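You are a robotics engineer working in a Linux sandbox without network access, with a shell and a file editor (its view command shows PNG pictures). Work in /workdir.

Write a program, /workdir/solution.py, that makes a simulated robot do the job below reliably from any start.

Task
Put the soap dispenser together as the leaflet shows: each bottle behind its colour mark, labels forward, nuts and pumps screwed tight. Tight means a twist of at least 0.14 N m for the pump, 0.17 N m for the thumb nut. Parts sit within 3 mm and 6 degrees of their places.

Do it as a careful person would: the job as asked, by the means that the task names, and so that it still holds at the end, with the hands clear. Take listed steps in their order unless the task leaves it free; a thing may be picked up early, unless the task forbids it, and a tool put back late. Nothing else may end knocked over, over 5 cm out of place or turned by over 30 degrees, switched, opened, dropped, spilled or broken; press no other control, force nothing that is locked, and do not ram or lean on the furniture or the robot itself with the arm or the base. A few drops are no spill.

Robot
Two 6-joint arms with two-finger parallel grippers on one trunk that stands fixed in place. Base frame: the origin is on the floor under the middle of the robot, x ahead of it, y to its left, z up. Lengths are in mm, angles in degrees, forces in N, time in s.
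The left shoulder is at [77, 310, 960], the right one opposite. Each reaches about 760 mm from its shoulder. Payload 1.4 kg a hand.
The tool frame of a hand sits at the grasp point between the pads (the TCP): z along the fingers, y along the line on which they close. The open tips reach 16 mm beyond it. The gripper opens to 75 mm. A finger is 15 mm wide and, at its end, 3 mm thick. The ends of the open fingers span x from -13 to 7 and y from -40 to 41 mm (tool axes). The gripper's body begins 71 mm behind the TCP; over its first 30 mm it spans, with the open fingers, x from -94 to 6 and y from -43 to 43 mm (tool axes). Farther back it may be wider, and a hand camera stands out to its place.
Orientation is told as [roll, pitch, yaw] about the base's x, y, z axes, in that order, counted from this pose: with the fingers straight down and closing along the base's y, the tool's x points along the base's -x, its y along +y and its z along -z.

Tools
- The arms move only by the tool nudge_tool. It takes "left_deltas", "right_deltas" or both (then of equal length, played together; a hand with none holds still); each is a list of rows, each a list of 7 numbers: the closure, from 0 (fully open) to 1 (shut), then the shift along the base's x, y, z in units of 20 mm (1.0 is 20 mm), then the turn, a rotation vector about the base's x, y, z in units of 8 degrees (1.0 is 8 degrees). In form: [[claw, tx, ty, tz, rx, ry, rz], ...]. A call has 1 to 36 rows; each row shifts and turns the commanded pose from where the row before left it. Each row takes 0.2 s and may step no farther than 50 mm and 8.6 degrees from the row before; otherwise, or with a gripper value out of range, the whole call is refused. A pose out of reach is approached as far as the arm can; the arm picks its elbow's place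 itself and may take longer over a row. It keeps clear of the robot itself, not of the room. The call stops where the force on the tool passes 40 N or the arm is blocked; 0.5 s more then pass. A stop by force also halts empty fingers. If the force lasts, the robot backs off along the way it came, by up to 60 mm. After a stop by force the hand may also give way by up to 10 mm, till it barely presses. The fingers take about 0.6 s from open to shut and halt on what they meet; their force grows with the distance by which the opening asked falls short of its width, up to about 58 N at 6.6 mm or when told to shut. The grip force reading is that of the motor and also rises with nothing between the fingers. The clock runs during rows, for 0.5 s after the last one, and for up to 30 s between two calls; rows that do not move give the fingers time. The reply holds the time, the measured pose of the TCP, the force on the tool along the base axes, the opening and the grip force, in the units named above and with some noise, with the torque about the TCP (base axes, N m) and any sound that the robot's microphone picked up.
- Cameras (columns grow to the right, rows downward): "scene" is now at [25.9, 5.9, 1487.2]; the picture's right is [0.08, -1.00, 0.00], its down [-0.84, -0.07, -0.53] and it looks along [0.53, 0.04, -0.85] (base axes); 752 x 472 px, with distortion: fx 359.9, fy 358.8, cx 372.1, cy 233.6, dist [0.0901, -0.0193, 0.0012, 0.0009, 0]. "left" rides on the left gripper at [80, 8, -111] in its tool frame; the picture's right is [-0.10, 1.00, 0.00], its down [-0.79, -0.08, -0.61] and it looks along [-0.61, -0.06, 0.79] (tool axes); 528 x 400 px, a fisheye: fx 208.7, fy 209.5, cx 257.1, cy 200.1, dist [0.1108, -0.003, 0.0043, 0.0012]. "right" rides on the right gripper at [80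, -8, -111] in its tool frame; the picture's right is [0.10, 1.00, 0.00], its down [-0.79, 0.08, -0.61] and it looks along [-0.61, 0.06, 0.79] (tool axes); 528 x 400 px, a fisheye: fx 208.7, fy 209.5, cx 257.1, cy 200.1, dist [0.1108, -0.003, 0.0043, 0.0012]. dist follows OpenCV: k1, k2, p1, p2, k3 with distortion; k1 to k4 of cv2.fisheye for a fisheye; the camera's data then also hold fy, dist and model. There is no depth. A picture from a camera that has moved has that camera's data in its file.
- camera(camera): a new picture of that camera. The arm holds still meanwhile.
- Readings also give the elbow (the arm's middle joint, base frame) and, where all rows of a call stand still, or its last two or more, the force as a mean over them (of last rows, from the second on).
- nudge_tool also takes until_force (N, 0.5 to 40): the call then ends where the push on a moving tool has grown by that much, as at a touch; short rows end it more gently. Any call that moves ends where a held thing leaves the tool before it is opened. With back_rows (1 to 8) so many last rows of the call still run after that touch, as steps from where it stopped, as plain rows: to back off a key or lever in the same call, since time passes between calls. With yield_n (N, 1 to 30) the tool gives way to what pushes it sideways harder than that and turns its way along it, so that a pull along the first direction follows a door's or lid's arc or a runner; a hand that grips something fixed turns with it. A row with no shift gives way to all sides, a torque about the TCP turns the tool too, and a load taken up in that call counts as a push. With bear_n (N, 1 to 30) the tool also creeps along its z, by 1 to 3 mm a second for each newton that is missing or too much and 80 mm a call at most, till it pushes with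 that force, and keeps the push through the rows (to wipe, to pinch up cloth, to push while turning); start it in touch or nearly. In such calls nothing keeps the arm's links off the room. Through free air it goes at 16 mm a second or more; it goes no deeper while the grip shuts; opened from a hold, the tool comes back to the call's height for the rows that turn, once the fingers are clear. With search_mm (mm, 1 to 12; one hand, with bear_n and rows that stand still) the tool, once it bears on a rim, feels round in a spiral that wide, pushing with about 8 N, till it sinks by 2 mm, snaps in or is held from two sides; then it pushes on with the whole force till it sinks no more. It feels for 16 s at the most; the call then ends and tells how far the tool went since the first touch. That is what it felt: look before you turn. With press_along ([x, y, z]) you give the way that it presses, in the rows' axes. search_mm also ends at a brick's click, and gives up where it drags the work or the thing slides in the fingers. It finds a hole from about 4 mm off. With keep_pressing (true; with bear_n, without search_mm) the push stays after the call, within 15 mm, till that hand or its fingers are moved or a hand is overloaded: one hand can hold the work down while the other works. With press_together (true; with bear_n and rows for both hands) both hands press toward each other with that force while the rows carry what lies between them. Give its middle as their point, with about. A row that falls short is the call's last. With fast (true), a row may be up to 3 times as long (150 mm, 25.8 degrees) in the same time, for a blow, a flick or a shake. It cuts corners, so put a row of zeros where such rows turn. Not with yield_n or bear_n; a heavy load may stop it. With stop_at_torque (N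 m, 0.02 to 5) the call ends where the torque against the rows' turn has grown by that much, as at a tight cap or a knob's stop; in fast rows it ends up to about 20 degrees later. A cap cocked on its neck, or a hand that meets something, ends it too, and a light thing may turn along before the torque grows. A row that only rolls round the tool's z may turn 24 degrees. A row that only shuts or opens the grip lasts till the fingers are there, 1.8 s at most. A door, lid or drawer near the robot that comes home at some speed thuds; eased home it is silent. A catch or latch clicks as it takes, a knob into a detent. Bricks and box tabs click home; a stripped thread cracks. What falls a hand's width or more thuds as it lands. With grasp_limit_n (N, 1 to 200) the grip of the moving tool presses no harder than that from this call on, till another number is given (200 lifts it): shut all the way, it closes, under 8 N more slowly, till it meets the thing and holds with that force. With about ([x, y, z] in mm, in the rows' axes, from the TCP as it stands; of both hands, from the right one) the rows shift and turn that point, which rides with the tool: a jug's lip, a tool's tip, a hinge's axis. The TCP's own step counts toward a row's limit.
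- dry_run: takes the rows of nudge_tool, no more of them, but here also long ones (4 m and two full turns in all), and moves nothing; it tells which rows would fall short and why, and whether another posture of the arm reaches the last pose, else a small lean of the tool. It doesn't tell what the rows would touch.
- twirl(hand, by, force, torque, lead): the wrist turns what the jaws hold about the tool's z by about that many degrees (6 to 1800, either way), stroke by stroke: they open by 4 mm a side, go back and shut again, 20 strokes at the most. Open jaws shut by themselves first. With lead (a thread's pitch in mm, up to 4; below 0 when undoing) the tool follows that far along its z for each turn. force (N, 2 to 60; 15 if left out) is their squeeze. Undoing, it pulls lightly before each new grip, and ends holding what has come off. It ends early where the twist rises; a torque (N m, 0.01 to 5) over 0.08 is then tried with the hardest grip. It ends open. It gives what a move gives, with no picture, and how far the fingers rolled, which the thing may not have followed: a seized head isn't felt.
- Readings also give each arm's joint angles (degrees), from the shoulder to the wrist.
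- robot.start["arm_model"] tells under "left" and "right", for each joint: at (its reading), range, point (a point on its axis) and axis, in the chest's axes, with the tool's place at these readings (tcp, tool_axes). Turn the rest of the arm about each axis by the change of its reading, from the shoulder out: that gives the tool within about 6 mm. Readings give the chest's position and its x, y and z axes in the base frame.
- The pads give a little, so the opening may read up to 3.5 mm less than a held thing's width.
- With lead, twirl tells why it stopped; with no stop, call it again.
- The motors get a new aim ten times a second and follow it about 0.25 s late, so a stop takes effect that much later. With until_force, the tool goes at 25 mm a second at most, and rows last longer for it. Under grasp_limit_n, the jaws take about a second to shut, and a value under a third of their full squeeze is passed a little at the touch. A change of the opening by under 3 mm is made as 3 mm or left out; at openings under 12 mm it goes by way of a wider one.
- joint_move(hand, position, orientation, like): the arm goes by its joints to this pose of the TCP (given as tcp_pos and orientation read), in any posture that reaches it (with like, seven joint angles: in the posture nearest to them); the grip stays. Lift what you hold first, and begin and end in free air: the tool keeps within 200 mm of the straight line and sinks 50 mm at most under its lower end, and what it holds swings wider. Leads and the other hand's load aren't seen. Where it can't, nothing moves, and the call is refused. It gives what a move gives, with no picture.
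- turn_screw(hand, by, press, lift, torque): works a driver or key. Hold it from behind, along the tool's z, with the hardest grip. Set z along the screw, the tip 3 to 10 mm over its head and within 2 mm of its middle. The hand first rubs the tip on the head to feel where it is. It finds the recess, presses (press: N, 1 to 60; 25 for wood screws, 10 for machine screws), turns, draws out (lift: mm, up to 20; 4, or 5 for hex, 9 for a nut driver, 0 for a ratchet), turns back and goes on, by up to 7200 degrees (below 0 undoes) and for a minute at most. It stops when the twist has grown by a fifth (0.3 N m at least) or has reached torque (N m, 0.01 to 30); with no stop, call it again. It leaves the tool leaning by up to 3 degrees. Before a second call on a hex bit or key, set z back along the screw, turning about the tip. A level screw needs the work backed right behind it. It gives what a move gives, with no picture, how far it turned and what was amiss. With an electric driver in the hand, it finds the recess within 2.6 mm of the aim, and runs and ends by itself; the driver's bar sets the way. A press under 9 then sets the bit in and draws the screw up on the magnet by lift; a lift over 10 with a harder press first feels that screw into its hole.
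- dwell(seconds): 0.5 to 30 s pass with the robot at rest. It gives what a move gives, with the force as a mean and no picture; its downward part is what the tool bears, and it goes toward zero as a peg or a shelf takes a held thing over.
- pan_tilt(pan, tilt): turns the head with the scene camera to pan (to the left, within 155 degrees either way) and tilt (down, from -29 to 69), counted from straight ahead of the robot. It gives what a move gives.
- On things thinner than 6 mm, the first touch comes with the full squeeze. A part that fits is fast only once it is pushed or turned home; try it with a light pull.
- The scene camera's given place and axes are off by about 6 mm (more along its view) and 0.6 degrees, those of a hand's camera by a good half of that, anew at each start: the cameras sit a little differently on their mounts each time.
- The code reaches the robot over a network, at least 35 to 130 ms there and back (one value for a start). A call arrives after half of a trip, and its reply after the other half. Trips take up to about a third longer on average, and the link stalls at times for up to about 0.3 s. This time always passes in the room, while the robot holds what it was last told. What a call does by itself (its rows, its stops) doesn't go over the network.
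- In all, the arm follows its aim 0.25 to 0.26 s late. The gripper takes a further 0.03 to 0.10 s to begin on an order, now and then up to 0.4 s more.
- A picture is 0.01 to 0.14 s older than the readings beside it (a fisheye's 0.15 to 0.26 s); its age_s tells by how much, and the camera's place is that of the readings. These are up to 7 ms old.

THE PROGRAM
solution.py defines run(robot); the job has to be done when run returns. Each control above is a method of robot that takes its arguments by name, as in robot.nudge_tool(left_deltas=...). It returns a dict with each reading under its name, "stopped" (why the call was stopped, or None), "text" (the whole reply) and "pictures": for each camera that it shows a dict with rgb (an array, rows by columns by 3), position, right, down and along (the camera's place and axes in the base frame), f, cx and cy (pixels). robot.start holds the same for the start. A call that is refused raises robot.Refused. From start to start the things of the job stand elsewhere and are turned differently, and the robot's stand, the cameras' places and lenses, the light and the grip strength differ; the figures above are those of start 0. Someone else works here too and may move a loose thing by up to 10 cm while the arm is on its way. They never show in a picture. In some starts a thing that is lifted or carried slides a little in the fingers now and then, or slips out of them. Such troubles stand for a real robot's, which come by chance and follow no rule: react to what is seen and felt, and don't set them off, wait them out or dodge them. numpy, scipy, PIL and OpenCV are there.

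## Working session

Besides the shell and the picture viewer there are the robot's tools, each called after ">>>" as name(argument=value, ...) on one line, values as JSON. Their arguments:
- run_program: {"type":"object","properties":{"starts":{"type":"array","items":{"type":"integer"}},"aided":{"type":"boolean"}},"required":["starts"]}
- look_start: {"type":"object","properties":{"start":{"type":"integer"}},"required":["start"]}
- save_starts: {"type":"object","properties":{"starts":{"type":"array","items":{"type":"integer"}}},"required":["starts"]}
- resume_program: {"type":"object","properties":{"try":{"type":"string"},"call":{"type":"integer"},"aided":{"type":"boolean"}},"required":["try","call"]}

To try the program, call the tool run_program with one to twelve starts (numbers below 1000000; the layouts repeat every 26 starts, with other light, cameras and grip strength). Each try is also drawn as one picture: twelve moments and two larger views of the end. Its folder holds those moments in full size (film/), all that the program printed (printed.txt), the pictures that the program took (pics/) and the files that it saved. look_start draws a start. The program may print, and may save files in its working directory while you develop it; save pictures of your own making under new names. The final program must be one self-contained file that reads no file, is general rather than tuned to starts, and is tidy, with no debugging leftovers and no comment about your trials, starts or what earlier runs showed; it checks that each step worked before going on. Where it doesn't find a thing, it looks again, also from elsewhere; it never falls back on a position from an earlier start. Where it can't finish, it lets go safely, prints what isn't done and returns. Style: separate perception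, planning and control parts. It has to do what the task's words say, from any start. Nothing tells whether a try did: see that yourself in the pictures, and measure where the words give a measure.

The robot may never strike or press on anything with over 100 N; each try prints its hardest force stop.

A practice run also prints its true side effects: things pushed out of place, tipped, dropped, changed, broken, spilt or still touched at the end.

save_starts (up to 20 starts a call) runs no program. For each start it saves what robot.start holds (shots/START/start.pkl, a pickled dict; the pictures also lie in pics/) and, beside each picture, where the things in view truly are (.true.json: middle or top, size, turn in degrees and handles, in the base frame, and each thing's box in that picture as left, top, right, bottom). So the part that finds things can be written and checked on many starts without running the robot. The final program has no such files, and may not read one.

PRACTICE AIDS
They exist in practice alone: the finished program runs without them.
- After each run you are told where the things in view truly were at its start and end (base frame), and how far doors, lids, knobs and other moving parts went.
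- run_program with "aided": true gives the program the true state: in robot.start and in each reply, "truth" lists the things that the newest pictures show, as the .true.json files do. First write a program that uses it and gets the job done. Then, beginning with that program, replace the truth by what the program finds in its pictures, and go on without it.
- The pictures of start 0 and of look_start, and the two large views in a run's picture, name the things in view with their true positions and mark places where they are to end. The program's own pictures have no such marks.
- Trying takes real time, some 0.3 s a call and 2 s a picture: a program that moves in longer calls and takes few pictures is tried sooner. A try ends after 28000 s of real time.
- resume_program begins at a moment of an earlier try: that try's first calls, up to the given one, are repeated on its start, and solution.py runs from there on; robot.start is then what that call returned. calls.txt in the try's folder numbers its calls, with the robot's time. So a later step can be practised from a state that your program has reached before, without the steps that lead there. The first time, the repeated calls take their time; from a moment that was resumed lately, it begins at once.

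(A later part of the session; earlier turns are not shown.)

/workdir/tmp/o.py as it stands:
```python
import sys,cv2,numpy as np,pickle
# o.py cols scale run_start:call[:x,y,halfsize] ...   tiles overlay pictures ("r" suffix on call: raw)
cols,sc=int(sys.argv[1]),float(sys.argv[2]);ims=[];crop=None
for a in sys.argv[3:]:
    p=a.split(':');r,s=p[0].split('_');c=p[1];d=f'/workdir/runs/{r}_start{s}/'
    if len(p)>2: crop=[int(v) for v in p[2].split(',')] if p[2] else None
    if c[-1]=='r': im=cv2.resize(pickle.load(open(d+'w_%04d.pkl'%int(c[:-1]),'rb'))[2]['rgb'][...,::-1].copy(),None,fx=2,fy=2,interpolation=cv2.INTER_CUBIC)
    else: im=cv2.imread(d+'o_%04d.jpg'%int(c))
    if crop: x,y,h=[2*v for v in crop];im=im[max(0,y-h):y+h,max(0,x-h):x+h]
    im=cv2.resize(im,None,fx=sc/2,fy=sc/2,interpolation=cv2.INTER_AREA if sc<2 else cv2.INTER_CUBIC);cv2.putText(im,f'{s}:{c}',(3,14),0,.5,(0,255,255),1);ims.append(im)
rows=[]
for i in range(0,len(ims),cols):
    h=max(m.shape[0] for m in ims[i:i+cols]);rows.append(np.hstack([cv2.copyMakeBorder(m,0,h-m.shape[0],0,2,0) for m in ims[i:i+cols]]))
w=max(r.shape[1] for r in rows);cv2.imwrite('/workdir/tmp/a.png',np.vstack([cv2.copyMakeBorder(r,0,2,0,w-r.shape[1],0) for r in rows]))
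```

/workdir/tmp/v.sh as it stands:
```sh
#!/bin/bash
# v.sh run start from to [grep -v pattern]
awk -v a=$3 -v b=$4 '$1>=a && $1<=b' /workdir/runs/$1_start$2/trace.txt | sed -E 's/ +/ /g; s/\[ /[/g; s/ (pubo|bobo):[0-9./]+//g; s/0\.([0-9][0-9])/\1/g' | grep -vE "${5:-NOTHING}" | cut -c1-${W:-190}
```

View /workdir/tmp/a.png

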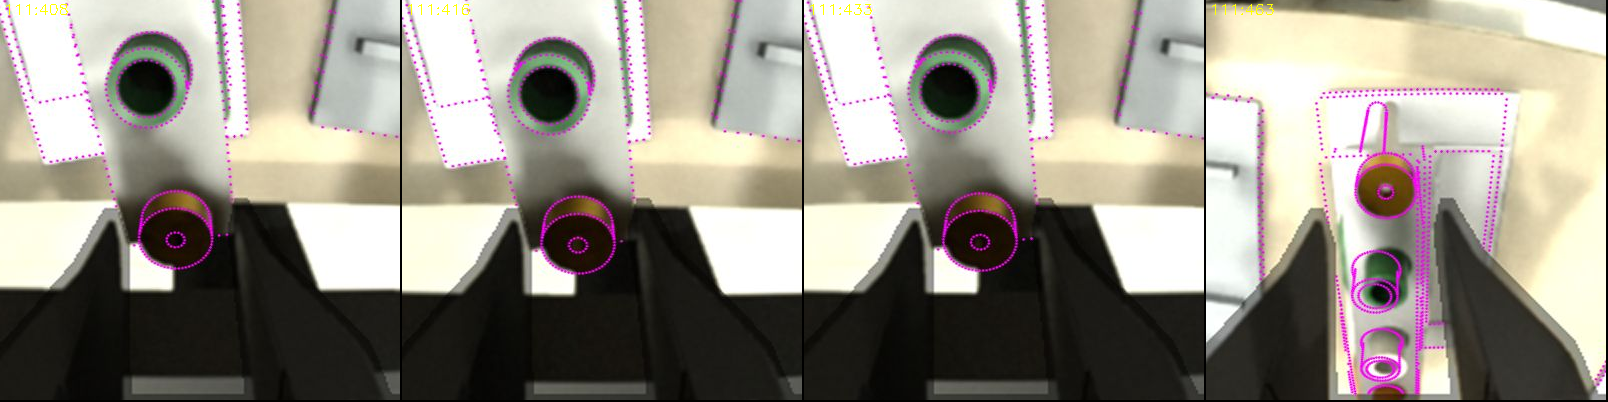

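```bash
cd /workdir && ls runs/042_start105/ | grep '^o_' | tr '\n' ' '; python3 tmp/o.py 3 1.0 042_105:109 042_105:121 042_105:123 042_105:143 042_105:146; W=170 tmp/v.sh 042 105 85 175
```

```text
o_0004.jpg o_0006.jpg o_0008.jpg o_0011.jpg o_0013.jpg o_0016.jpg o_0018.jpg o_0029.jpg o_0032.jpg o_0034.jpg o_0040.jpg o_0042.jpg o_0046.jpg o_0048.jpg o_0050.jpg o_0055.jpg o_0057.jpg o_0060.jpg o_0066.jpg o_0068.jpg o_0071.jpg o_0073.jpg o_0075.jpg o_0079.jpg o_0081.jpg o_0084.jpg o_0090.jpg o_0096.jpg o_0097.jpg o_0100.jpg o_0102.jpg o_0105.jpg o_0109.jpg o_0110.jpg o_0113.jpg o_0115.jpg o_0118.jpg o_0121.jpg o_0123.jpg o_0130.jpg o_0131.jpg o_0134.jpg o_0136.jpg o_0140.jpg o_0143.jpg o_0146.jpg o_0149.jpg o_0150.jpg o_0153.jpg o_0155.jpg o_0158.jpg  85 213 slide miss [-0.7 -0.5 -3.1] [0.2 0.3 0.1] F [1.2 0. 1. ]
 85 213 shut_on left orange bottle 30
 86 215 opening 21.2
 86 215 lift left orange bottle
 90 220 see l orbo:53/72/39
 90 220 orange bottle on left T(-276.3 234.6 76 y-3 t2) err(1.7 1.1 9.1 y-1 l7) grip [43.7 -0.3 110.4 0.9 -157.9 0.5] [-8. 0. -7.8 3. ]
 90 220 bring left orange bottle
 90 220 travel left
 91 223 STOP nudge_tool stopped in row 8 (left hand): the held thing left the tool; the commanded pose is now the measured one
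 91 223 TROUBLE in travel the left arm was stopped: stopped in row 8 (left hand): the held thing left the tool; the commanded pose is now the measured one
 91 223 clear
 91 223 lose orange bottle
 96 234 see s holder:71/88/69 plate:87/1.00/86 pan:86/1.00/86 fipu:72/96/66 sepu:73/96/66 thpu:73/96/66 grbo:70/88/63 whbo:73/91/70 finu:80/1.00/79 senu:78/1.00/75
 96 234 see s holder:71/88/69 plate:87/1.00/87 pan:86/1.00/86 fipu:73/96/67 sepu:73/96/66 thpu:73/96/66 grbo:70/88/64 whbo:73/91/70 finu:81/1.00/79 senu:78/1.00/75
 97 234 see s holder:72/88/69 plate:87/1.00/87 pan:86/1.00/86 fipu:73/96/67 sepu:73/96/67 thpu:73/96/66 grbo:70/88/64 whbo:73/91/70 finu:81/1.00/79 senu:78/1.00/75
 97 234 travel left
 100 242 see l pan:86/36/86
 100 242 travel left
 102 248 see l holder:75/10/71 pan:83/97/81
 102 248 travel left
 105 259 see l pan:84/1.00/83
 105 259 find_stray orange bottle 4 rating 66 14s
 105 259 stray orange bottle True None T(-401.7 212.1 33 y152 t90) err(1.1 0.5 0.0 y-39 l90)
 105 259 plan orange bottle left w 47.6 tilt 50.0 at take 40.0 at place 50.0 rating -26.59 cost 3.59 2s
 105 259 take orange bottle
 105 259 grip orange bottle
 106 275 travel left
 106 275 TROUBLE in travel there is no clear way for the left arm
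 106 275 clear
 109 287 see s holder:72/88/69 plate:87/1.00/87 pan:86/1.00/86 fipu:72/96/66 sepu:72/96/67 thpu:73/96/66 grbo:70/88/64 whbo:73/91/69 finu:80/1.00/79 senu:78/1.00/75 orbo:
 109 287 orange bottle on None T(-401.7 212.1 33 y152 t90) err(1.4 0.8 -0.2 y-39 l90) [0. 2.5 -2.2 0. ]
 109 287 lose orange bottle
 109 287 see s holder:71/87/69 plate:87/1.00/87 pan:86/1.00/86 fipu:72/96/66 sepu:73/95/67 thpu:73/96/66 grbo:70/88/64 whbo:73/90/70 finu:80/1.00/79 senu:78/1.00/75
 110 287 see s holder:71/87/69 plate:87/1.00/87 pan:86/1.00/86 fipu:72/96/66 sepu:73/95/67 thpu:73/96/66 grbo:70/88/64 whbo:73/90/70 finu:80/1.00/79 senu:78/1.00/75
 110 287 travel left
 113 295 see l pan:86/22/86
 113 295 travel left
 115 301 see l pan:80/1.00/78
 115 301 travel left
 118 312 see l pan:83/1.00/83
 118 312 find_stray orange bottle 4 rating 0.7 14s
 118 312 stray orange bottle True None T(-401.7 212.1 33 y152 t90) err(1.9 0.1 0.3 y-40 l90)
 118 312 plan orange bottle left w 47.6 tilt 40.0 at take 501 at place 40.0 rating -29.09 cost 4.08 2s
 118 312 take orange bottle
 118 312 grip orange bottle
 119 328 travel left
 121 332 see l holder:61/72/58 plate:69/47/68 pan:61/1.00/55 fipu:33/20/09 sepu:61/55/33 thpu:45/16/00 grbo:73/52/64 whbo:73/79/69 senu:56/76/03 orbo:81/1.00/79
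 121 332 orange bottle on None T(-401.7 212.1 33 y152 t90) err(0.4 1.0 0.7 y-39 l90) [0. 0. -5. 0.]
 121 332 line_up left left 1.8 orange bottle
 122 335 settle miss [-0.6 0.2 -1.4] [0.2 0.3 -0.3]
 123 335 see l holder:63/69/62 plate:70/46/56 pan:66/1.00/60 sepu:68/31/23 grbo:69/36/66 whbo:67/76/63 senu:60/76/02 orbo:63/1.00/56
 123 335 orange bottle on None T(-401.7 212.1 33 y152 t90) err(0.4 0.9 0.6 y-39 l90) [0. 0. -8. 0.]
 125 340 JOINTMOVE
 125 340 slide miss [-0.3 1.6 21.2] [1.5 0.7 0. ] F [1.8 -0.1 12.5]
 127 342 JOINTMOVE
 127 342 TROUBLE in grip a finger met something on its way down to the orange bottle
 127 342 clear
 130 352 see s holder:71/87/68 plate:87/1.00/87 pan:86/1.00/86 fipu:72/96/66 sepu:72/95/66 thpu:73/96/67 grbo:70/89/63 whbo:73/90/69 finu:81/1.00/79 senu:78/1.00/75 orbo:
 130 352 orange bottle on None T(-401.7 212.1 33 y152 t90) err(0.7 1.0 0.5 y-39 l90) [0. 2.5 -8. 0. ]
 130 352 lose orange bottle
 130 352 see s holder:71/87/68 plate:87/1.00/87 pan:86/1.00/86 fipu:72/96/66 sepu:72/95/66 thpu:73/96/67 grbo:69/89/62 whbo:73/90/69 finu:81/1.00/79 senu:78/1.00/75
 131 352 see s holder:72/87/69 plate:87/1.00/87 pan:86/1.00/86 fipu:72/96/66 sepu:73/95/67 thpu:73/96/66 grbo:69/89/63 whbo:73/90/70 finu:80/1.00/79 senu:78/1.00/75
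 131 352 travel left
 134 359 see l pan:85/18/85
 134 359 travel left
 136 365 see l pan:76/1.00/73
 136 365 travel left
 139 377 JOINTMOVE
 140 377 see l pan:83/1.00/82
 140 377 find_stray orange bottle 4 rating 0.7 15s
 140 377 stray orange bottle True None T(-401.7 212.1 33 y152 t90) err(1.7 0.9 -2.0 y-39 l89)
 140 377 plan orange bottle left w 21.6 tilt 50.0 at take 39.27 at place 50.0 rating -29.65 cost 3.58 2s
 140 377 take orange bottle
 140 377 grip orange bottle
 141 394 travel left
 143 398 see l holder:59/68/55 plate:72/53/72 pan:80/1.00/76 grbo:66/43/59 whbo:68/65/64 finu:17/12/10 senu:53/76/02 orbo:36/94/33
 143 398 orange bottle on None T(-401.7 212.1 33 y152 t90) err(2.5 1.4 -0.1 y-39 l90) [0. 0. 0. 0.]
 143 398 line_up left left 1.8 orange bottle
 144 401 settle miss [1.8 -0.9 -0.2] [0.1 -0. -0.3]
 145 403 settle miss [0.1 -0.9 -0.7] [0. 0. 0.2]
 146 403 see l holder:57/66/50 plate:71/51/71 pan:78/1.00/74 grbo:70/36/66 whbo:71/63/67 senu:63/73/03 !orbo:23/91/16
 146 403 orange bottle on None T(-401.7 212.1 33 y152 t90) err(2.5 1.4 -0.0 y-39 l90) [0. 0. 0. 0.]
 146 403 TROUBLE in see the orange bottle is not where it was
 146 403 clear
 149 412 see s holder:71/87/68 plate:87/1.00/87 pan:86/1.00/86 fipu:72/96/66 sepu:72/95/67 thpu:73/96/66 grbo:69/90/62 whbo:73/90/69 finu:81/1.00/79 senu:78/1.00/75 orbo:
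 149 412 orange bottle on None T(-401.7 212.1 33 y152 t90) err(1.8 1.1 0.1 y-39 l90) [0. 2.5 -2.2 0. ]
 149 412 lose orange bottle
 149 412 see s holder:71/87/68 plate:87/1.00/87 pan:86/1.00/86 fipu:72/96/66 sepu:73/95/67 thpu:73/96/66 grbo:68/90/61 whbo:73/90/69 finu:81/1.00/79 senu:78/1.00/75
 150 412 see s holder:72/87/69 plate:87/1.00/87 pan:86/1.00/86 fipu:73/96/66 sepu:72/95/66 thpu:73/96/66 grbo:68/91/60 whbo:73/90/70 finu:80/1.00/79 senu:78/1.00/74
 150 412 travel left
 153 420 see l pan:84/23/83
 153 420 travel left
 155 426 see l pan:79/1.00/76
 155 426 travel left
 158 436 see l pan:85/82/85
 158 436 find_stray orange bottle 4 rating 0.7 15s
 158 436 stray orange bottle True None T(-401.7 212.1 33 y152 t90) err(1.6 0.6 0.0 y-39 l90)
 158 436 plan orange bottle left w 47.6 tilt 60.0 at take 30.0 at place 60.0 rating -25.5 cost 3.57 3s
 158 436 take orange bottle
 158 436 grip orange bottle
 159 452 travel left
 159 452 TROUBLE in travel there is no clear way for the left arm
 159 452 clear
 161 465 == FAILED put the orange bottle in T(-401.7 212.1 33 y152 t90) err(1.6 0.6 0.0 y-39 l90) | holder T(370.0 80.0 798 y-78 t0) err(-4.2 -2.0 0.0 y-0 l0)
 161 465 END holder T(370.0 80.0 798 y-78 t0) err(-4.2 -2.0 0.0 y-0 l0)
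 161 465 END pump board 
 161 465 END bottle board T(-336.0 146.0 4 y-3 t0) err(0.8 0.9 -0.0 y-0 l0)
 161 465 END plate T(193.8 2.8 23 y79 t0) err(-0.7 0.2 0.0 y-0 l0)
 161 465 END pan T(-268.1 37.6 17 y-170 t0) err(0.4 1.5 0.5 y-1 l0)
 161 465 END first pump T(285.0 133.7 73 y-11 t0) err(0.0 -0.6 0.3 y1 l0)
 161 465 END second pump T(353.7 120.1 73 y-11 t0) err(0.2 -0.7 0.3 y3 l0)
 161 465 END third pump T(216.3 147.2 73 y-11 t0) err(0.1 -0.7 0.3 y0 l0)
 161 465 END green bottle T(55.8 21.9 69 y0 t0) err(-0.0 0.9 -0.0 y-0 l0)
 161 465 END white bottle T(-0.5 21.6 69 y0 t0) err(0.1 0.1 -0.0 y-1 l0)
 161 465 END first nut T(289.5 -81.0 16 y-11 t0) err(-1.0 0.0 0.5 y0 l0)
 161 465 END second nut T(319.2 44.6 16 y-171 t0) err(-0.9 -0.1 0.5 y0 l0)
 161 465 END orange bottle T(-401.7 212.1 33 y152 t90) err(1.6 0.6 0.0 y-39 l90)
```

```bash
cd /workdir && cat src/m4_world.py
```

```text
# ==================================================================================================
# Perception: where everything is
# ==================================================================================================

# Means and spreads of an arm's errors. Five rows go by joint: offset, sag per N m, backlash, scale
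# error per 50 degrees, and a rest that changes with posture. The last is the pose of its mounting.
ARM_MEANS = np.array([[0, 0, 0, 0, 0, 0], [0, 0.1, -0.05, 0.3, 0.5, -1.0],
                      [-0.16, -0.07, -0.04, -0.07, -0.15, -0.21], [0, -0.3, 0, 0, 0, -0.07],
                      [0, 0, 0, 0, 0, 0], [0, -1.5, -1.5, 0, -1.0, 0]])
ARM_SPREADS = np.array([[1.0, 1.2, 1.5, 2.0, 2.0, 2.0], [0, 0.15, 0.25, 0.6, 1.2, 0.6],
                        [0.04, 0.04, 0.04, 0.04, 0.04, 0.05], [0.15, 0.5, 0.3, 0.5, 0.6, 0.1],
                        [0.07, 0.07, 0.09, 0.12, 0.14, 0.14], [9, 3, 3, 0.25, 0.3, 0.3]])
MID_POSTURE = np.array([0, 15, 100, 55, 0, 0])
HAND_CAMERA_SPREAD = (3.5, 2.5, 3.5, 0.35, 0.35, 0.35)
SCENE_CAMERA_SPREAD = (6, 6, 10, 0.6, 0.6, 0.6)
DOUBTFUL = 0.3            # an outline that meets edges less than this is left out of a fit

Node = namedtuple("Node", "parent home slots")
Match = namedtuple("Match", "quality share weakest")


def spread_on_plane(shift, yaw):
    return np.array([shift, shift, 0, 0, 0, yaw], float)


def turn_columns(points, axes):
    """The twists (about the base origin) of one degree round each of these axes."""
    return np.vstack([np.cross(points, axes).T * DEGREE, axes.T])


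def offset_frame(home, offset):
    return frame(rotation(offset[3:]) @ home[:3, :3], home[:3, 3] + offset[:3])


class World:
    """A tree of frames whose errors share one Kalman filter.

    The roots are the base (None) and the two tools ("left", "right"). A part hangs on the base,
    on the holder once it is fitted, or on a tool while it is held.
    """

    def __init__(self, start):
        self.state, self.covariance = np.zeros(0), np.zeros((0, 0))
        self.nodes, self.shapes = {}, {}
        self.arm_slots, self.joints, self.play, self.openings = {}, {}, {}, {}
        for hand in SIDE:
            self.arm_slots[hand] = self._allot(36)
            self._reset(self.arm_slots[hand], ARM_MEANS.ravel(), ARM_SPREADS.ravel())
            tool = read_pose(start, hand)
            self.joints[hand], self.play[hand] = joints_at(hand, tool), np.zeros(6)
            self.openings[hand] = start[hand + "_gripper_width"]
            mount = inverse(tool) @ picture_pose(start["pictures"][hand])
            self.put(hand + " camera", mount, HAND_CAMERA_SPREAD, hand)
            self.put(hand + " fingers", frame(), np.zeros(6), hand)

    def copy(self):
        other = copy.copy(self)
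        other.__dict__ = {name: value.copy() for name, value in self.__dict__.items()}
        return other

    def _allot(self, count):
        self.state, self.covariance = np.pad(self.state, (0, count)), np.pad(self.covariance, (0, count))
        return np.arange(len(self.state) - count, len(self.state))

    def _reset(self, slots, values, spreads):
        self.state[slots] = values
        self.covariance[slots] = self.covariance[:, slots] = 0
        self.covariance[slots, slots] = np.square(spreads)

    # ---- frames

    def put(self, name, pose, spread, parent=None, shape=None):
        """Believe anew that a thing has this pose in its parent's frame."""
        slots = self.nodes[name].slots if name in self.nodes else self._allot(6)
        self.nodes[name] = Node(parent, pose, slots)
        self._reset(slots, 0, spread)
        if shape is not None:
            self.shapes[name] = shape

    def loosen(self, name, spread):
        self.displace(name, 0, np.diag(spread))

    def displace(self, name, offset, doubts):
        """Believe that a thing has moved by this offset, give or take any mix of these further offsets."""
        slots = self.nodes[name].slots
        self.state[slots] += offset
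        self.covariance[np.ix_(slots, slots)] += doubts.T @ doubts

    def forget(self, name):
        self.shapes.pop(name, None)

    def parent(self, name):
        return self.nodes[name].parent

    def held(self, hand):
        return next((name for name in self.shapes if self.parent(name) == hand), None)

    def pose(self, name, within=None):
        if within is not None:
            return inverse(self.pose(within)) @ self.pose(name)
        if name is None:
            return frame()
        if name in SIDE:
            return self.true_links(name, self.joints[name], self.play[name])[-1] @ TOOL
        node = self.nodes[name]
        return self.pose(node.parent) @ offset_frame(node.home, self.state[node.slots])

    def jacobian(self, name):
        """The twist of a frame, about the base origin, for a unit of each state."""
        if name is None:
            return np.zeros((6, len(self.state)))
        if name in SIDE:
            J, slots = self.jacobian(None), self.arm_slots[name]
            joints, play = self.joints[name], self.play[name]
            columns = turn_columns(*joint_axes(self.true_links(name, joints, play)))
            J[:, slots[:30]] = np.hstack([columns * row for row in self._factors(name, joints, play)])
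            J[:, slots[30:]] = np.hstack([np.eye(6, 3), turn_columns(shoulder(name), AXES)])
            return J
        node = self.nodes[name]
        J, axes = self.jacobian(node.parent), self.pose(node.parent)[:3, :3]
        J[:3, node.slots[:3]] = axes
        J[:, node.slots[3:]] = turn_columns(self.pose(name)[:3, 3], axes.T)
        return J

    def relative_jacobian(self, name, other, point):
        J = self.jacobian(name) - self.jacobian(other)
        J[:3] += np.cross(J[3:].T, point).T * DEGREE
        return J

    def doubt(self, name, other):
        """Standard deviations of one frame's pose against another's, along and about the base axes."""
        J = self.relative_jacobian(name, other, self.pose(name)[:3, 3])
        return np.sqrt(np.maximum(np.diag(J @ self.covariance @ J.T), 0))

    # ---- arms

    @staticmethod
    def _factors(hand, joints, play):
        return np.array([np.ones(6), weight_torques(link_frames(hand, joints)), play,
                         (joints - MID_POSTURE) / 50, np.ones(6)])

    def _joint_errors(self, hand, joints, play):
        return (self.state[self.arm_slots[hand][:30]].reshape(5, 6) * self._factors(hand, joints, play)).sum(0)

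    def _mounting(self, hand):
        home = moved(*shoulder(hand))
        return offset_frame(home, self.state[self.arm_slots[hand][30:]]) @ inverse(home)

    def true_links(self, hand, joints, play):
        mounting = self._mounting(hand)
        return [mounting @ T for T in link_frames(hand, joints + self._joint_errors(hand, joints, play))]

    def motor_joints(self, hand, pose, play=np.zeros(6)):
        """The joint readings at which the tool truly has this pose."""
        joints = true = joints_at(hand, inverse(self._mounting(hand)) @ pose)
        for _ in range(3):
            joints = true - self._joint_errors(hand, joints, play)
        return joints

    def arm_moved(self, hand, joints, play, opening):
        travel = length(joints - self.joints[hand]) + 2 * length(play - self.play[hand])
        kept, slots = np.exp(-travel / 40), self.arm_slots[hand][24:30]
        self.state[slots] *= kept
        self.covariance[slots] *= kept
        self.covariance[:, slots] *= kept
        self.covariance[slots, slots] += (1 - kept ** 2) * ARM_SPREADS[4] ** 2
        self.joints[hand], self.play[hand], self.openings[hand] = joints, play, opening

    # ---- pictures

    def doubt_camera(self, camera):
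        """Allow for a camera aiming somewhat off where it is believed to."""
        hand = self.parent(camera)
        slots = self.arm_slots[hand][24:30] if hand else self.nodes[camera].slots[3:]
        self.covariance[slots, slots] += 0.5 ** 2

    def view(self, picture, camera):
        view = View(picture, camera + " camera")
        if camera not in SIDE and (view.camera not in self.nodes
                                   or abs(self.nodes[view.camera].home - view.pose)[:3, :3].max() > 0.01):
            self.put(view.camera, view.pose, SCENE_CAMERA_SPREAD)
        view.pose = self.pose(view.camera)
        if camera in SIDE:
            self._fit(view, {camera + " fingers": finger_shape(camera, self.openings[camera])}, region=view.valid)
            view.cover([carry(self.pose(camera), corners) for corners in finger_corners(camera, self.openings[camera])])
        return view

    def solids(self, *without):
        things = [(shape, self.pose(name)) for name, shape in self.shapes.items() if name not in without]
        return [(DECK, frame()), *things]

    def observe(self, view, without=()):
        """Learn from a picture. Returns how well each thing in it matched, and how much of it showed."""
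        view.pose = self.pose(view.camera)
        shapes = {name: shape for name, shape in self.shapes.items()
                  if name not in without and view.outline(shape, self.pose(name)).weights.sum() > 4}
        return self._fit(view, shapes, guess=self._first_guess(view, shapes))

    def adjust(self, view, name):
        """Fit one thing, which is nearly where it is believed to be."""
        return self._fit(view, {name: self.shapes[name]}).get(name, Match(0.0, 0.0, 0.0))

    def _first_guess(self, view, shapes):
        """Where the camera's aim is too uncertain for a local fit, search for it."""
        names = [name for name in shapes if self.parent(name) not in SIDE]
        if not names:
            return None
        span = min(self.doubt(name, view.camera)[:3].max() / view.pixel_size(self.pose(name)[:3, 3])
                   for name in names) / view.focal[0] / DEGREE * 3
        outlines = [view.outline(shapes[name], self.pose(name), self.solids(name)) for name in names]
        points = np.vstack([carry(self.pose(name), o.points) for name, o in zip(names, outlines)])
        if span < 1.2 or len(points) < 40:
            return None
        some = slice(None, None, 1 + len(points) // 400)
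        aimed = view.aimed(points[some], np.vstack([o.normals for o in outlines])[some],
                           np.concatenate([o.weights for o in outlines])[some], min(span, 9))
        change, middle = view.pose @ inverse(aimed), points.mean(0)
        J = np.mean([self.relative_jacobian(name, view.camera, middle) for name in names], 0)
        spread = J @ self.covariance @ J.T + np.diag([1, 1, 1, 1.5, 1.5, 1.5]) ** 2
        twist = np.r_[carry(change, middle) - middle, turn_vector(change)]
        return self.state + self.covariance @ J.T @ np.linalg.solve(spread, twist)

    def _fit(self, view, shapes, guess=None, region=None):
        """An iterated Kalman update on the outlines' distances from edges, from coarse to fine."""
        region = view.free if region is None else region
        prior, covariance, matches = self.state, self.covariance, {}
        self.state = prior if guess is None else guess
        for blur in (4, 2.5, 1.5, 1, 0.7):
            view.pose = self.pose(view.camera)
            outlines = {name: view.outline(shape, self.pose(name), self.solids(name) if name in self.shapes else (),
                                           region) for name, shape in shapes.items()}
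            outlines = {name: o for name, o in outlines.items() if len(o.points) > 5}
            edges = {name: view.edges_near(o, int(np.ceil(2.5 * blur)), region) for name, o in outlines.items()}
            for _ in range(3 if outlines else 0):
                view.pose = self.pose(view.camera)
                size = 6 * len(outlines)
                J, information, pull = np.zeros((size, len(prior))), np.zeros((size, size)), np.zeros(size)
                for i, (name, outline) in enumerate(outlines.items()):
                    at, pose = slice(6 * i, 6 * i + 6), self.pose(name)
                    J[at] = self.relative_jacobian(name, view.camera, pose[:3, 3])
                    information[at, at], pull[at], matches[name] = edge_evidence(view, pose, outline, *edges[name], blur)
                gain = self.covariance @ J.T @ np.linalg.inv(np.eye(size) + information @ J @ self.covariance @ J.T)
                self.state = prior + gain @ (pull + information @ J @ (self.state - prior))
                covariance = self.covariance - gain @ information @ J @ self.covariance
        self.covariance = (covariance + covariance.T) / 2
        view.pose = self.pose(view.camera)
        return matches


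def edge_evidence(view, pose, outline, offsets, strengths, blur):
    """What the edges near an outline say of a part's twist: information, pull, and the match's quality."""
    points = carry(pose, outline.points)
    offsets = offsets - ((view.project(points) - outline.pixels) * outline.normals).sum(1)[:, None]
    votes = strengths * np.exp(-0.5 * (offsets / blur) ** 2)
    total = votes.sum(1)
    weights = outline.weights * total / (total + 0.15)
    quality = weights.sum() / outline.weights.sum()
    met, whole = (outline.normals.T * w @ outline.normals + 0.01 * np.eye(2) for w in (weights, outline.weights))
    match = Match(quality, outline.share, np.linalg.eigvals(np.linalg.solve(whole, met)).real.min())
    weights = weights / (1 + blur ** 2) * (quality > DOUBTFUL)
    slopes = view.pixel_slopes(points, outline.normals)
    rows = np.hstack([slopes, np.cross(points - pose[:3, 3], slopes) * DEGREE])
    information = rows.T @ (rows * weights[:, None])
    pull = 1.3 * rows.T @ (weights * (votes * offsets).sum(1) / (total + 1e-9))
    # The model's own errors do not average out over the samples: they set a floor, most of all in depth.
    middle = points.mean(0)
    sight, size = middle - view.pose[:3, 3], length(points - middle).mean() + 2
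    floor = 0.2 * view.pixel_size(middle)
    noise = np.diag([floor] * 3 + [floor / size / DEGREE] * 3) ** 2
    noise[:3, :3] += np.outer(sight, sight) * (0.8 * floor / size) ** 2
    damping = np.linalg.inv(np.eye(6) + information @ noise)
    return damping @ information, damping @ pull, match
```

View /workdir/tmp/a.png

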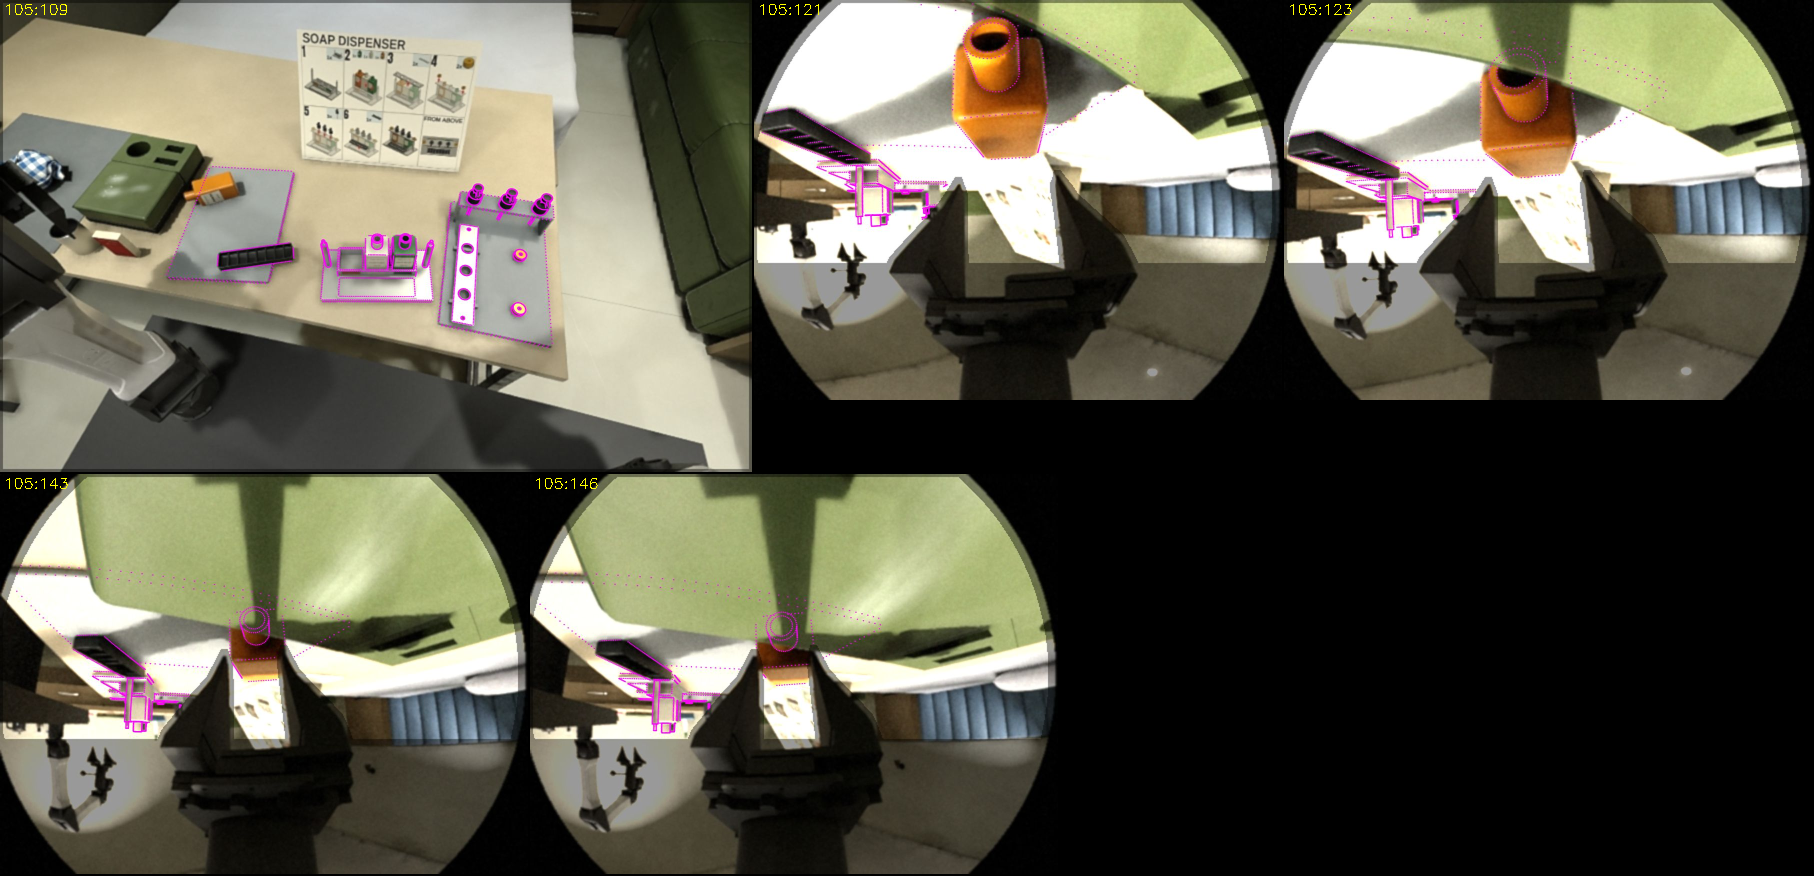

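```bash
cd /workdir && cat tmp/lib.py && cat tmp/fake.py && cat tmp/devtools.py && ls runs/042_start105 | grep -v '^o_' | tr '\n' ' '
```

```text
import glob,json,pickle,time,sys,os
for _f in sorted(glob.glob('/workdir/src/m*.py')): exec(compile(open(_f).read(),_f,'exec'))
np.set_printoptions(suppress=True,linewidth=200,precision=2)
def truth(s):
    T={}
    for c in ('scene','left','right'):
        for t in json.load(open(f'/workdir/shots/{s%26}/pics/000_{c}.true.json'))['things']: T[(t['name'],tuple(t['centre']))]=t
    return list(T.values())
def true_poses(tr):
    out={};n={'pump':0,'nut':0}
    for t in tr:
        k={'dispenser holder':'holder','lock plate':'plate','thumb nut':'nut','drip pan':'pan','pump':'pump','bottle board':'bottle board','pump board':'pump board','shampoo refill bottle':'orange bottle','conditioner refill bottle':'white bottle','body wash refill bottle':'green bottle'}.get(t['name'])
        if not k: continue
        T=upright(*t['centre'][:2],t['foot_top_z'][0],t['yaw'])
        if k=='pump': T=T@moved(0,5.5,60)
        if k in n: n[k]+=1;k+=f' {n[k]}'
        out[k]=T
    return out
def shape_of(k):
    return holder_shape() if k=='holder' else board_shape(k[0]=='p') if 'board' in k else bottle_shape(k.split()[0]) if 'bottle' in k else plate_shape() if k=='plate' else pan_shape() if k=='pan' else nut_shape() if 'nut' in k else pump_shape()
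def draw(world,view,names=None,sc=2,crop=True,rgb=None,pad=15):
    O=[view.outline(world.shapes[n],world.pose(n),world.solids(n)) for n in names or world.shapes];uv=np.vstack([o.pixels for o in O]);h,w=view.free.shape
    x0,y0,x1,y1=0,0,w,h
    if crop and len(uv): x0,y0=np.maximum(uv.min(0)-pad,0).astype(int);x1,y1=np.minimum(uv.max(0)+pad,[w,h]).astype(int)
    im=(255*np.clip(view.light/view.middle*.3,0,1)**(1/2.2)*(.6+.4*view.free[...,None])).astype(np.uint8)
    im=cv2.resize(np.ascontiguousarray(im[y0:y1,x0:x1,::-1]),None,fx=sc,fy=sc,interpolation=cv2.INTER_CUBIC)
    for u,v in uv: cv2.circle(im,(int(((u-x0+.5)*sc-.5)*16),int(((v-y0+.5)*sc-.5)*16)),11,(255,0,255),-1,cv2.LINE_AA,4)
    return im
def tile(ims,cols,f='/workdir/tmp/a.png',maxw=1600):
    ims=list(ims);rows=[]
    for i in range(0,len(ims),cols):
        h=max(m.shape[0] for m in ims[i:i+cols]);rows.append(np.hstack([cv2.copyMakeBorder(m,0,h-m.shape[0],0,2,0) for m in ims[i:i+cols]]))
    w=max(r.shape[1] for r in rows);m=np.vstack([cv2.copyMakeBorder(r,0,2,0,w-r.shape[1],0) for r in rows])
    if w>maxw: m=cv2.resize(m,None,fx=maxw/w,fy=maxw/w,interpolation=cv2.INTER_AREA)
    cv2.imwrite(f,m)
def load_world(f):
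    W=World.__new__(World);W.__dict__=pickle.load(open(f,'rb')) if isinstance(f,str) else f;W.nodes={k:Node(*v) for k,v in W.nodes.items()};W.shapes={k:shape_of(k) for k in W.shapes};return W
TNAMES={'dispenser holder':'holder','lock plate':'plate','thumb nut':'nut','drip pan':'pan','pump':'pump','bottle board':'bottle board','pump board':'pump board','shampoo refill bottle':'orange bottle','conditioner refill bottle':'white bottle','body wash refill bottle':'green bottle'}
CENTRE={'holder':(0,0,58),'plate':(0,0,2),'nut':(0,0,7.5),'pan':(0,0,8.5),'pump':(0,-5.5,-7.7),'bottle':(0,0,57),'board':(0,0,4)}
def load_w(f):
    Wd,cam,pic,tr=pickle.load(open(f,'rb'));W=World.__new__(World);W.__dict__=Wd;W.nodes={k:Node(*v) for k,v in W.nodes.items()};W.shapes={k:THINGS[k][0] for k in W.shapes};return W,cam,pic,tr
def true_of(W,name,tr):
    k=name if name in TNAMES.values() else name.split()[-1];c=carry(W.pose(name),CENTRE[name.split()[-1]])
    ts=[t for t in tr or [] if TNAMES.get(t['name'])==k]
    if not ts: return None,None
    t=min(ts,key=lambda t:length(np.array(t['centre'])-c));return t,c-t['centre']
def load_s(f):
    Wd,vs,n,place,tr,rating,pose=pickle.load(open(f,'rb'));W=World.__new__(World);W.__dict__=Wd;W.nodes={k:Node(*v) for k,v in W.nodes.items()};W.shapes={k:THINGS[k][0] for k in W.shapes}
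    views=[]
    for pic,cam,P,free in vs:
        v=View(pic,cam);v.pose=P;v.free=free;views.append(v)
    return W,views,n,place,tr,rating,pose
exec(open('/workdir/tmp/lib.py').read())
# planning-only harness: perfect arm, no vision
def truth_world(s):
    P=true_poses(truth(s));R={'pump 1':PUMPS[0],'pump 2':PUMPS[1],'pump 3':PUMPS[2],'nut 1':NUTS[0],'nut 2':NUTS[1]}
    return {R.get(k,k):T for k,T in P.items()}
class Fake:
    Refused=KeyError
    def __init__(s,n): s.start=pickle.load(open(f'/workdir/shots/{n}/start.pkl','rb'));s.t=0;s.pics=0
    def pan_tilt(s,**k): pass
LOG=[];R=None;CUR=[None]
def _send(self,commands,rest,play,**o):
    R.t+=.2*(len(commands)+rest)+.7
    self.reply=dict(self.reply);w=self.reply[self.hand+'_gripper_width']=J.hands.kinds[CUR[0]].width if self.closure==1 else 75*(1-self.closure)
    self.world.arm_moved(self.hand,self.aim.copy(),play,w)
    self.reply[self.hand+'_wrist_torque']=[0,0,.5 if CUR[0] and CUR[0].split()[-1] in THREADS and J.world.parent(CUR[0])=='holder' and J.world.pose(CUR[0],'holder')[2,3]-THREADS[CUR[0].split()[-1]].seat<.9 else .05]
    LOW[0]=min(LOW[0],joint_room(self.aim))
Arm._send=_send;Arm._restate_command=lambda s:0;LOW=[99]
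_shut=Hands.shut_on
def shut_on(s,h,n,f): CUR[0]=n;_shut(s,h,n,f)
Hands.shut_on=shut_on
_st=Hands.leave_on_thread
def st(s,h,n,seat,d,a):
    _st(s,h,n,seat,d,a);T=s.world.pose(n,'holder');T[2,3]=THREADS[n.split()[-1]].seat+6.7;s.world.put(n,T,SEATED,'holder')
Hands.leave_on_thread=st
_lg=Hands.let_go
def lg(s,h,n,p,T,sp=SEATED):
    if n in('plate','pan'): T=moved(z=-1)@T
    _lg(s,h,n,p,T,sp)
Hands.let_go=lg
def see(s,h,*e): R.pics+=1;return [1,2]
Watch.see=see
def survey(s):
    if not s.world.shapes:
        for k,T in P.items(): s.world.put(k,T,spread_on_plane(3,2),None,THINGS[k][0])
        for k in MARKS: s.labels[k]=np.array([5,-5,-5,-5.])
Watch.survey=survey;Watch.lose=lambda s,n:None
Screwing.find_nozzle=lambda s:[s._swing_to(y) for y in np.linspace(s.last+35,s.first-35,3)]
Job.check=lambda s:s.hands.park(*SIDE)
_cg=choose_grasp
def choose_grasp(W,n,ways,kinds,*a):
    t=time.time();p=_cg(W,n,ways,kinds,*a)
    if not p: LOG.append(n[:2]+n.split()[-1][:2]+':NONE');return p
    k=p.kind;PP=hand_points(k.opening);PP=PP[PP[:,2]<=-20];t2=[T@p.square for T in p.way.poses]
    LOG.append('%s:%s%s%d>%d[%d,%d%s|%d,%d]%s'%(n[:2]+n.split()[-1][:2],p.hand[0],'B' if k.width>47 else '',lean(W.pose(n)@p.grasp)+.5,lean(t2[-1])+.5,p.rating,comfort(W,p.hand,t2,hand_points(k.opening),W.solids(n)),' COST' if p.way.cost>30 else '',min(25,clearance(carry(W.pose(n)@p.grasp,PP),W.solids())),min(25,clearance(carry(t2[-1],PP),W.solids(n))),'%.0fs'%(time.time()-t) if time.time()-t>4 else ''));return p
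_cs=choose_strokes
def choose_strokes(W,n):
    p=_cs(W,n);LOG.append('(%s%d %d)'%(p.hand[0],p.tilt,p.first-p.last));return p
TRIES=1
for s in map(int,sys.argv[1:] if sys.argv[0].endswith('fake.py') else []):
    R=Fake(s);P=truth_world(s);J=Job(R);LOG.clear();LOW[0]=99;t=time.time();J.run()
    print(s,'sim %d pics %d cpu %d room %.1f'%(R.t,R.pics,time.time()-t,LOW[0]),*LOG,flush=True)


import pickle,time,base64,zlib,traceback,functools
np.set_printoptions(suppress=True,linewidth=200,precision=2)
TR=open('trace.txt','w');JOB=[None];SPY=[None]
def fmt(x): return str(np.round(x,2)) if isinstance(x,(float,np.floating)) else str(np.round(x,1)) if isinstance(x,np.ndarray) else str(x)
def note(*a):
    s=SPY[0];TR.write('%4d %5.0f '%(s.n,s.t)+' '.join(map(fmt,a))+'\n');TR.flush()
def rel(W,a,b):
    T=W.pose(a,b);return np.r_[T[:3,3],turn_vector(T)].round(1)
TNAMES={'dispenser holder':'holder','lock plate':'plate','thumb nut':'nut','drip pan':'pan','pump':'pump','bottle board':'bottle board','pump board':'pump board','shampoo refill bottle':'orange bottle','conditioner refill bottle':'white bottle','body wash refill bottle':'green bottle'}
CENTRE={'holder':(0,0,58),'plate':(0,0,2),'nut':(0,0,7.5),'pan':(0,0,8.5),'pump':(0,-5.5,-7.7),'bottle':(0,0,57),'board':(0,0,4)}
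def true_of(W,name):
    tr=SPY[0].truth
    if not tr or name not in W.nodes: return None
    k=name if name in TNAMES.values() else name.split()[-1]
    c=carry(W.pose(name),CENTRE[name.split()[-1]])
    ts=[t for t in tr if TNAMES.get(t['name'])==k]
    return min(ts,key=lambda t:length(np.array(t['centre'])-c)) if ts else None
def true_rel(W,name):
    """true centre in the true holder's frame, yaw, tilt, and the estimate's error in that frame"""
    t,h=true_of(W,name),true_of(W,'holder')
    if t is None: return ''
    H=upright(*h['centre'][:2],740,h['yaw']) if h and name!='holder' else frame()
    E=W.pose(name,'holder') if h and name!='holder' else W.pose(name)
    c=carry(inverse(H),t['centre']);y=wrap(t['yaw']-heading(H));e=carry(E,CENTRE[name.split()[-1]])-c
    return 'T(%.1f %.1f %.0f y%.0f t%s) err(%.1f %.1f %.1f y%.0f l%.0f)'%(*c,y,t['tilt'],*e,wrap(heading(E)-y,W.shapes[name].period) if name in W.shapes else 0,lean(E))
class Spy:
    def __init__(s,r): s._r=r;s.n=0;s.t=r.start['time_s'];s.start=r.start;s.Refused=r.Refused;s.truth=r.start.get('truth');s.last=None;s.log=[];s.pics=0
    def __getattr__(s,k):
        f=getattr(s._r,k)
        def g(**kw):
            out=f(**kw);s.n+=1;s.last=out;s.t=out.get('time_s',s.t)
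            if out.get('truth'): s.truth=out['truth']
            if out.get('stopped'): note('STOP',k,out['stopped'])
            if k=='joint_move': note('JOINTMOVE')
            snd=[l for l in out.get('text','').split('\n') if 'sound' in l.lower() or 'thud' in l.lower() or 'click' in l.lower()]
            if snd: note('SOUND',snd)
            s.log.append((s.n,k,kw,{a:b for a,b in out.items() if a not in('pictures','text','arm_model')}))
            return out
        return g
def pack_world(W):
    W=W.copy();W.nodes={k:tuple(v) for k,v in W.nodes.items()};W.shapes=list(W.shapes);return W.__dict__
def unpack_world(d):
    W=World.__new__(World);W.__dict__=d;W.nodes={k:Node(*v) for k,v in W.nodes.items()};W.shapes={k:THINGS[k][0] for k in W.shapes};return W
def checkpoint(J,tag):
    A={h:{k:v for k,v in a.__dict__.items() if k not in('robot','world')} for h,a in J.hands.arms.items()}
    for a in A.values(): a['reply']={k:v for k,v in a['reply'].items() if k not in('pictures','truth','arm_model')}
    rest=lambda o,skip:{k:v for k,v in o.__dict__.items() if k not in skip}
    pickle.dump((pack_world(J.world),A,rest(J,('robot','world','watch','hands')),rest(J.watch,('robot','world','blanks')),rest(J.hands,('world','watch','arms','kinds')),FIRST[0],SPY[0].n),open('ck_%04d.pkl'%SPY[0].n,'wb'))
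FIRST=[None]
def restore(robot,blob):
    Wd,A,j,w,h,first,n=pickle.loads(zlib.decompress(base64.b64decode(blob)));robot.start=first;robot.n=n;J=Job(robot);W=unpack_world(Wd);J.world.__dict__=W.__dict__
    J.__dict__.update(j);J.watch.__dict__.update(w);J.hands.__dict__.update(h)
    for k,d in A.items(): J.hands.arms[k].__dict__.update(d)
    return J
def draw(world,view,sc=2):
    O=[view.outline(world.shapes[n],world.pose(n),world.solids(n)) for n in world.shapes];uv=np.vstack([o.pixels for o in O]+[np.zeros((0,2))])
    im=(255*np.clip(view.light/view.middle*.3,0,1)**(1/2.2)*(.6+.4*view.free[...,None])).astype(np.uint8)
    im=cv2.resize(np.ascontiguousarray(im[...,::-1]),None,fx=sc,fy=sc,interpolation=cv2.INTER_CUBIC)
    for u,v in uv: cv2.circle(im,(int(((u+.5)*sc-.5)*16),int(((v+.5)*sc-.5)*16)),11,(255,0,255),-1,cv2.LINE_AA,4)
    return im
def hook(cls,name,before=None,after=None):
    f=getattr(cls,name)
    @functools.wraps(f)
    def g(self,*a,**k):
        if before: before(self,*a)
        try: out=f(self,*a,**k)
        except Trouble as e:
            if not getattr(e,'noted',0): note('TROUBLE in',name,e);e.noted=1
            raise
        if after: after(self,out,*a)
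        return out
    setattr(cls,name,g)
LAST={}
def short(n): return n if ' ' not in n else n[:2]+n.split()[-1][:2]
hook(World,'observe',after=lambda W,m,view,*a:LAST.__setitem__('m',m) if W is JOB[0].world and not a else None)
_pic=Watch.picture;PICS={}
def picture(self,camera):
    out=self.robot.camera(camera=camera);pickle.dump((pack_world(self.world),camera,out['pictures'][camera],out.get('truth')),open('w_%04d.pkl'%SPY[0].n,'wb'))
    v=self.world.view(out['pictures'][camera],camera);PICS[id(v)]=out['pictures'][camera]
    while len(PICS)>30: PICS.pop(next(iter(PICS)))
    return v
Watch.picture=picture
def after_learn(w,out,view):
    W=w.world;cv2.imwrite('o_%04d.jpg'%SPY[0].n,draw(W,view),[1,80])
    note('  see',view.camera[0],' '.join('%s%s:%.2f/%.2f/%.2f'%('!' if n in out[1] else '',short(n),*m) for n,m in LAST.get('m',{}).items() if m.share>.1))
    n=LAST.get('focus')
    if n in W.shapes and 'holder' in W.shapes: note('     ',n,'on',W.parent(n),true_rel(W,n),'grip %s'%rel(W,n,W.parent(n)) if W.parent(n) in SIDE else '',w.labels.get(n,''))
hook(Watch,'learn',after=after_learn)
hook(Watch,'search',after=lambda w,out,view,n,*a:note('search',n,true_rel(w.world,n) if n in w.world.shapes else 'no'))
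hook(Watch,'search_stray',after=lambda w,out,views,n,*a:note('stray',n,out,w.world.parent(n) if out else '',true_rel(w.world,n) if out else ''))
hook(Watch,'lose',before=lambda w,n:note('lose',n))
hook(Watch,'see')
def at_step(J,what,method,*a):
    LAST['focus']=a[0] if a else {'fit_plate':'plate','fit_pan':'pan'}.get(method.__name__,'holder');checkpoint(J,what);note('==',what)
    pickle.dump(SPY[0].log,open('log.pkl','wb'))
def after_step(J,ok,what,*a):
    n=LAST['focus'];note('== done' if ok else '== FAILED',what,true_rel(J.world,n),'| holder',true_rel(J.world,'holder'))
hook(Job,'attempt',at_step,after_step)
def brief(a): return [x for x in a if isinstance(x,(str,int,float))]
for _n in 'park travel line_up grip take bring let_go drag feed hook_on leave_on_thread lift put_back put_down rub set_down clear shut_on'.split():
    hook(Hands,_n,before=(lambda _n:lambda s,*a:note(_n,*brief(a)) if _n!='park' else None)(_n),after=(lambda s,o,h,*a:note('  opening',s.arms[h].opening)) if _n=='shut_on' else None)
hook(Screwing,"_stroke",after=lambda s,o,*a:note('  stroke',s.hand,'to',s.yaw-s.last,'of',s.first-s.last,'twists',np.round(o,2).tolist(),'free',float(np.median(s.free_twists)),'h',s.height))
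hook(Screwing,'_turn',after=lambda s,o,*a:note('  turn',a[0],'went',o))
hook(Screwing,'find_nozzle',after=lambda s,o:note('  nozzle',true_rel(s.world,s.name)))
for _n in ('point','tighten'): hook(Screwing,_n,before=(lambda _n:lambda s,*a:note(_n,s.name,s.hand,s.tilt))(_n))
hook(Arm,'settle',after=lambda s,o,pose:note('  settle miss',(s.pose[:3,3]-pose[:3,3]),turn_vector(s.pose@inverse(pose))))
hook(Arm,'slide',after=lambda s,o,a,pose,*r:note('  slide miss',(s.pose[:3,3]-pose[:3,3]),turn_vector(s.pose@inverse(pose)),'F',np.array(s.reply[s.hand+'_force'])))
for _n in 'fit_bottle fit_plate fit_nut fit_pump fit_pan check stand_holder get_acquainted inspect rearrange plan locate'.split(): hook(Job,_n)
_cg=choose_grasp
def choose_grasp(W,n,ways,kinds,*a):
    t=time.time();p=_cg(W,n,ways,kinds,*a)
    note('plan',n,*((p.hand,'w',p.kind.width,'tilt',lean(p.grasp),'at take',lean(W.pose(n)@p.grasp),'at place',lean(p.way.poses[-1]@p.square),'rating',p.rating,'cost',p.way.cost) if p else ('NONE',)),'%.0fs'%(time.time()-t));return p
_fs=find_stray
def find_stray(W,views,n,place):
    t=time.time();out=_fs(W,views,n,place);note('find_stray',n,len(views),'rating',out.rating,'%.0fs'%(time.time()-t))
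    pickle.dump((pack_world(W),[(PICS[id(v)],v.camera,v.pose,v.free) for v in views],n,place,SPY[0].truth,out.rating,out.pose),open('s_%04d.pkl'%SPY[0].n,'wb'));return out
BLOB=None;FROM=0;UNTIL=99
def run(robot):
    robot=SPY[0]=Spy(robot);FIRST[0]={k:v for k,v in robot.start.items() if k not in('arm_model','truth')}
    J=JOB[0]=restore(robot,BLOB) if BLOB else Job(robot);FIRST[0]={k:v for k,v in robot.start.items() if k not in('arm_model','truth')}
    steps=J.steps;J.steps=lambda:steps()[FROM:UNTIL]
    global checkpoint
    _ck=checkpoint
    def checkpoint(J,t):
        s=J.__dict__.pop('steps');_ck(J,t);J.steps=s
    try: J.run()
    except Exception: note(traceback.format_exc());print('CRASH')
    finally: pickle.dump(robot.log,open('log.pkl','wb'))
    if robot.truth:
        for n in J.world.shapes: note('END',n,true_rel(J.world,n))
calls.txt ck_0000.pkl ck_0013.pkl ck_0029.pkl ck_0055.pkl ck_0079.pkl film film.png log.pkl pics printed.txt s_0105.pkl s_0118.pkl s_0140.pkl s_0158.pkl solution.py trace.txt w_0004.pkl w_0006.pkl w_0008.pkl w_0011.pkl w_0013.pkl w_0016.pkl w_0018.pkl w_0029.pkl w_0032.pkl w_0034.pkl w_0040.pkl w_0042.pkl w_0046.pkl w_0048.pkl w_0050.pkl w_0055.pkl w_0057.pkl w_0060.pkl w_0066.pkl w_0068.pkl w_0071.pkl w_0073.pkl w_0075.pkl w_0079.pkl w_0081.pkl w_0084.pkl w_0090.pkl w_0096.pkl w_0097.pkl w_0100.pkl w_0102.pkl w_0105.pkl w_0109.pkl w_0110.pkl w_0113.pkl w_0115.pkl w_0118.pkl w_0121.pkl w_0123.pkl w_0130.pkl w_0131.pkl w_0134.pkl w_0136.pkl w_0140.pkl w_0143.pkl w_0146.pkl w_0149.pkl w_0150.pkl w_0153.pkl w_0155.pkl w_0158.pkl 
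```

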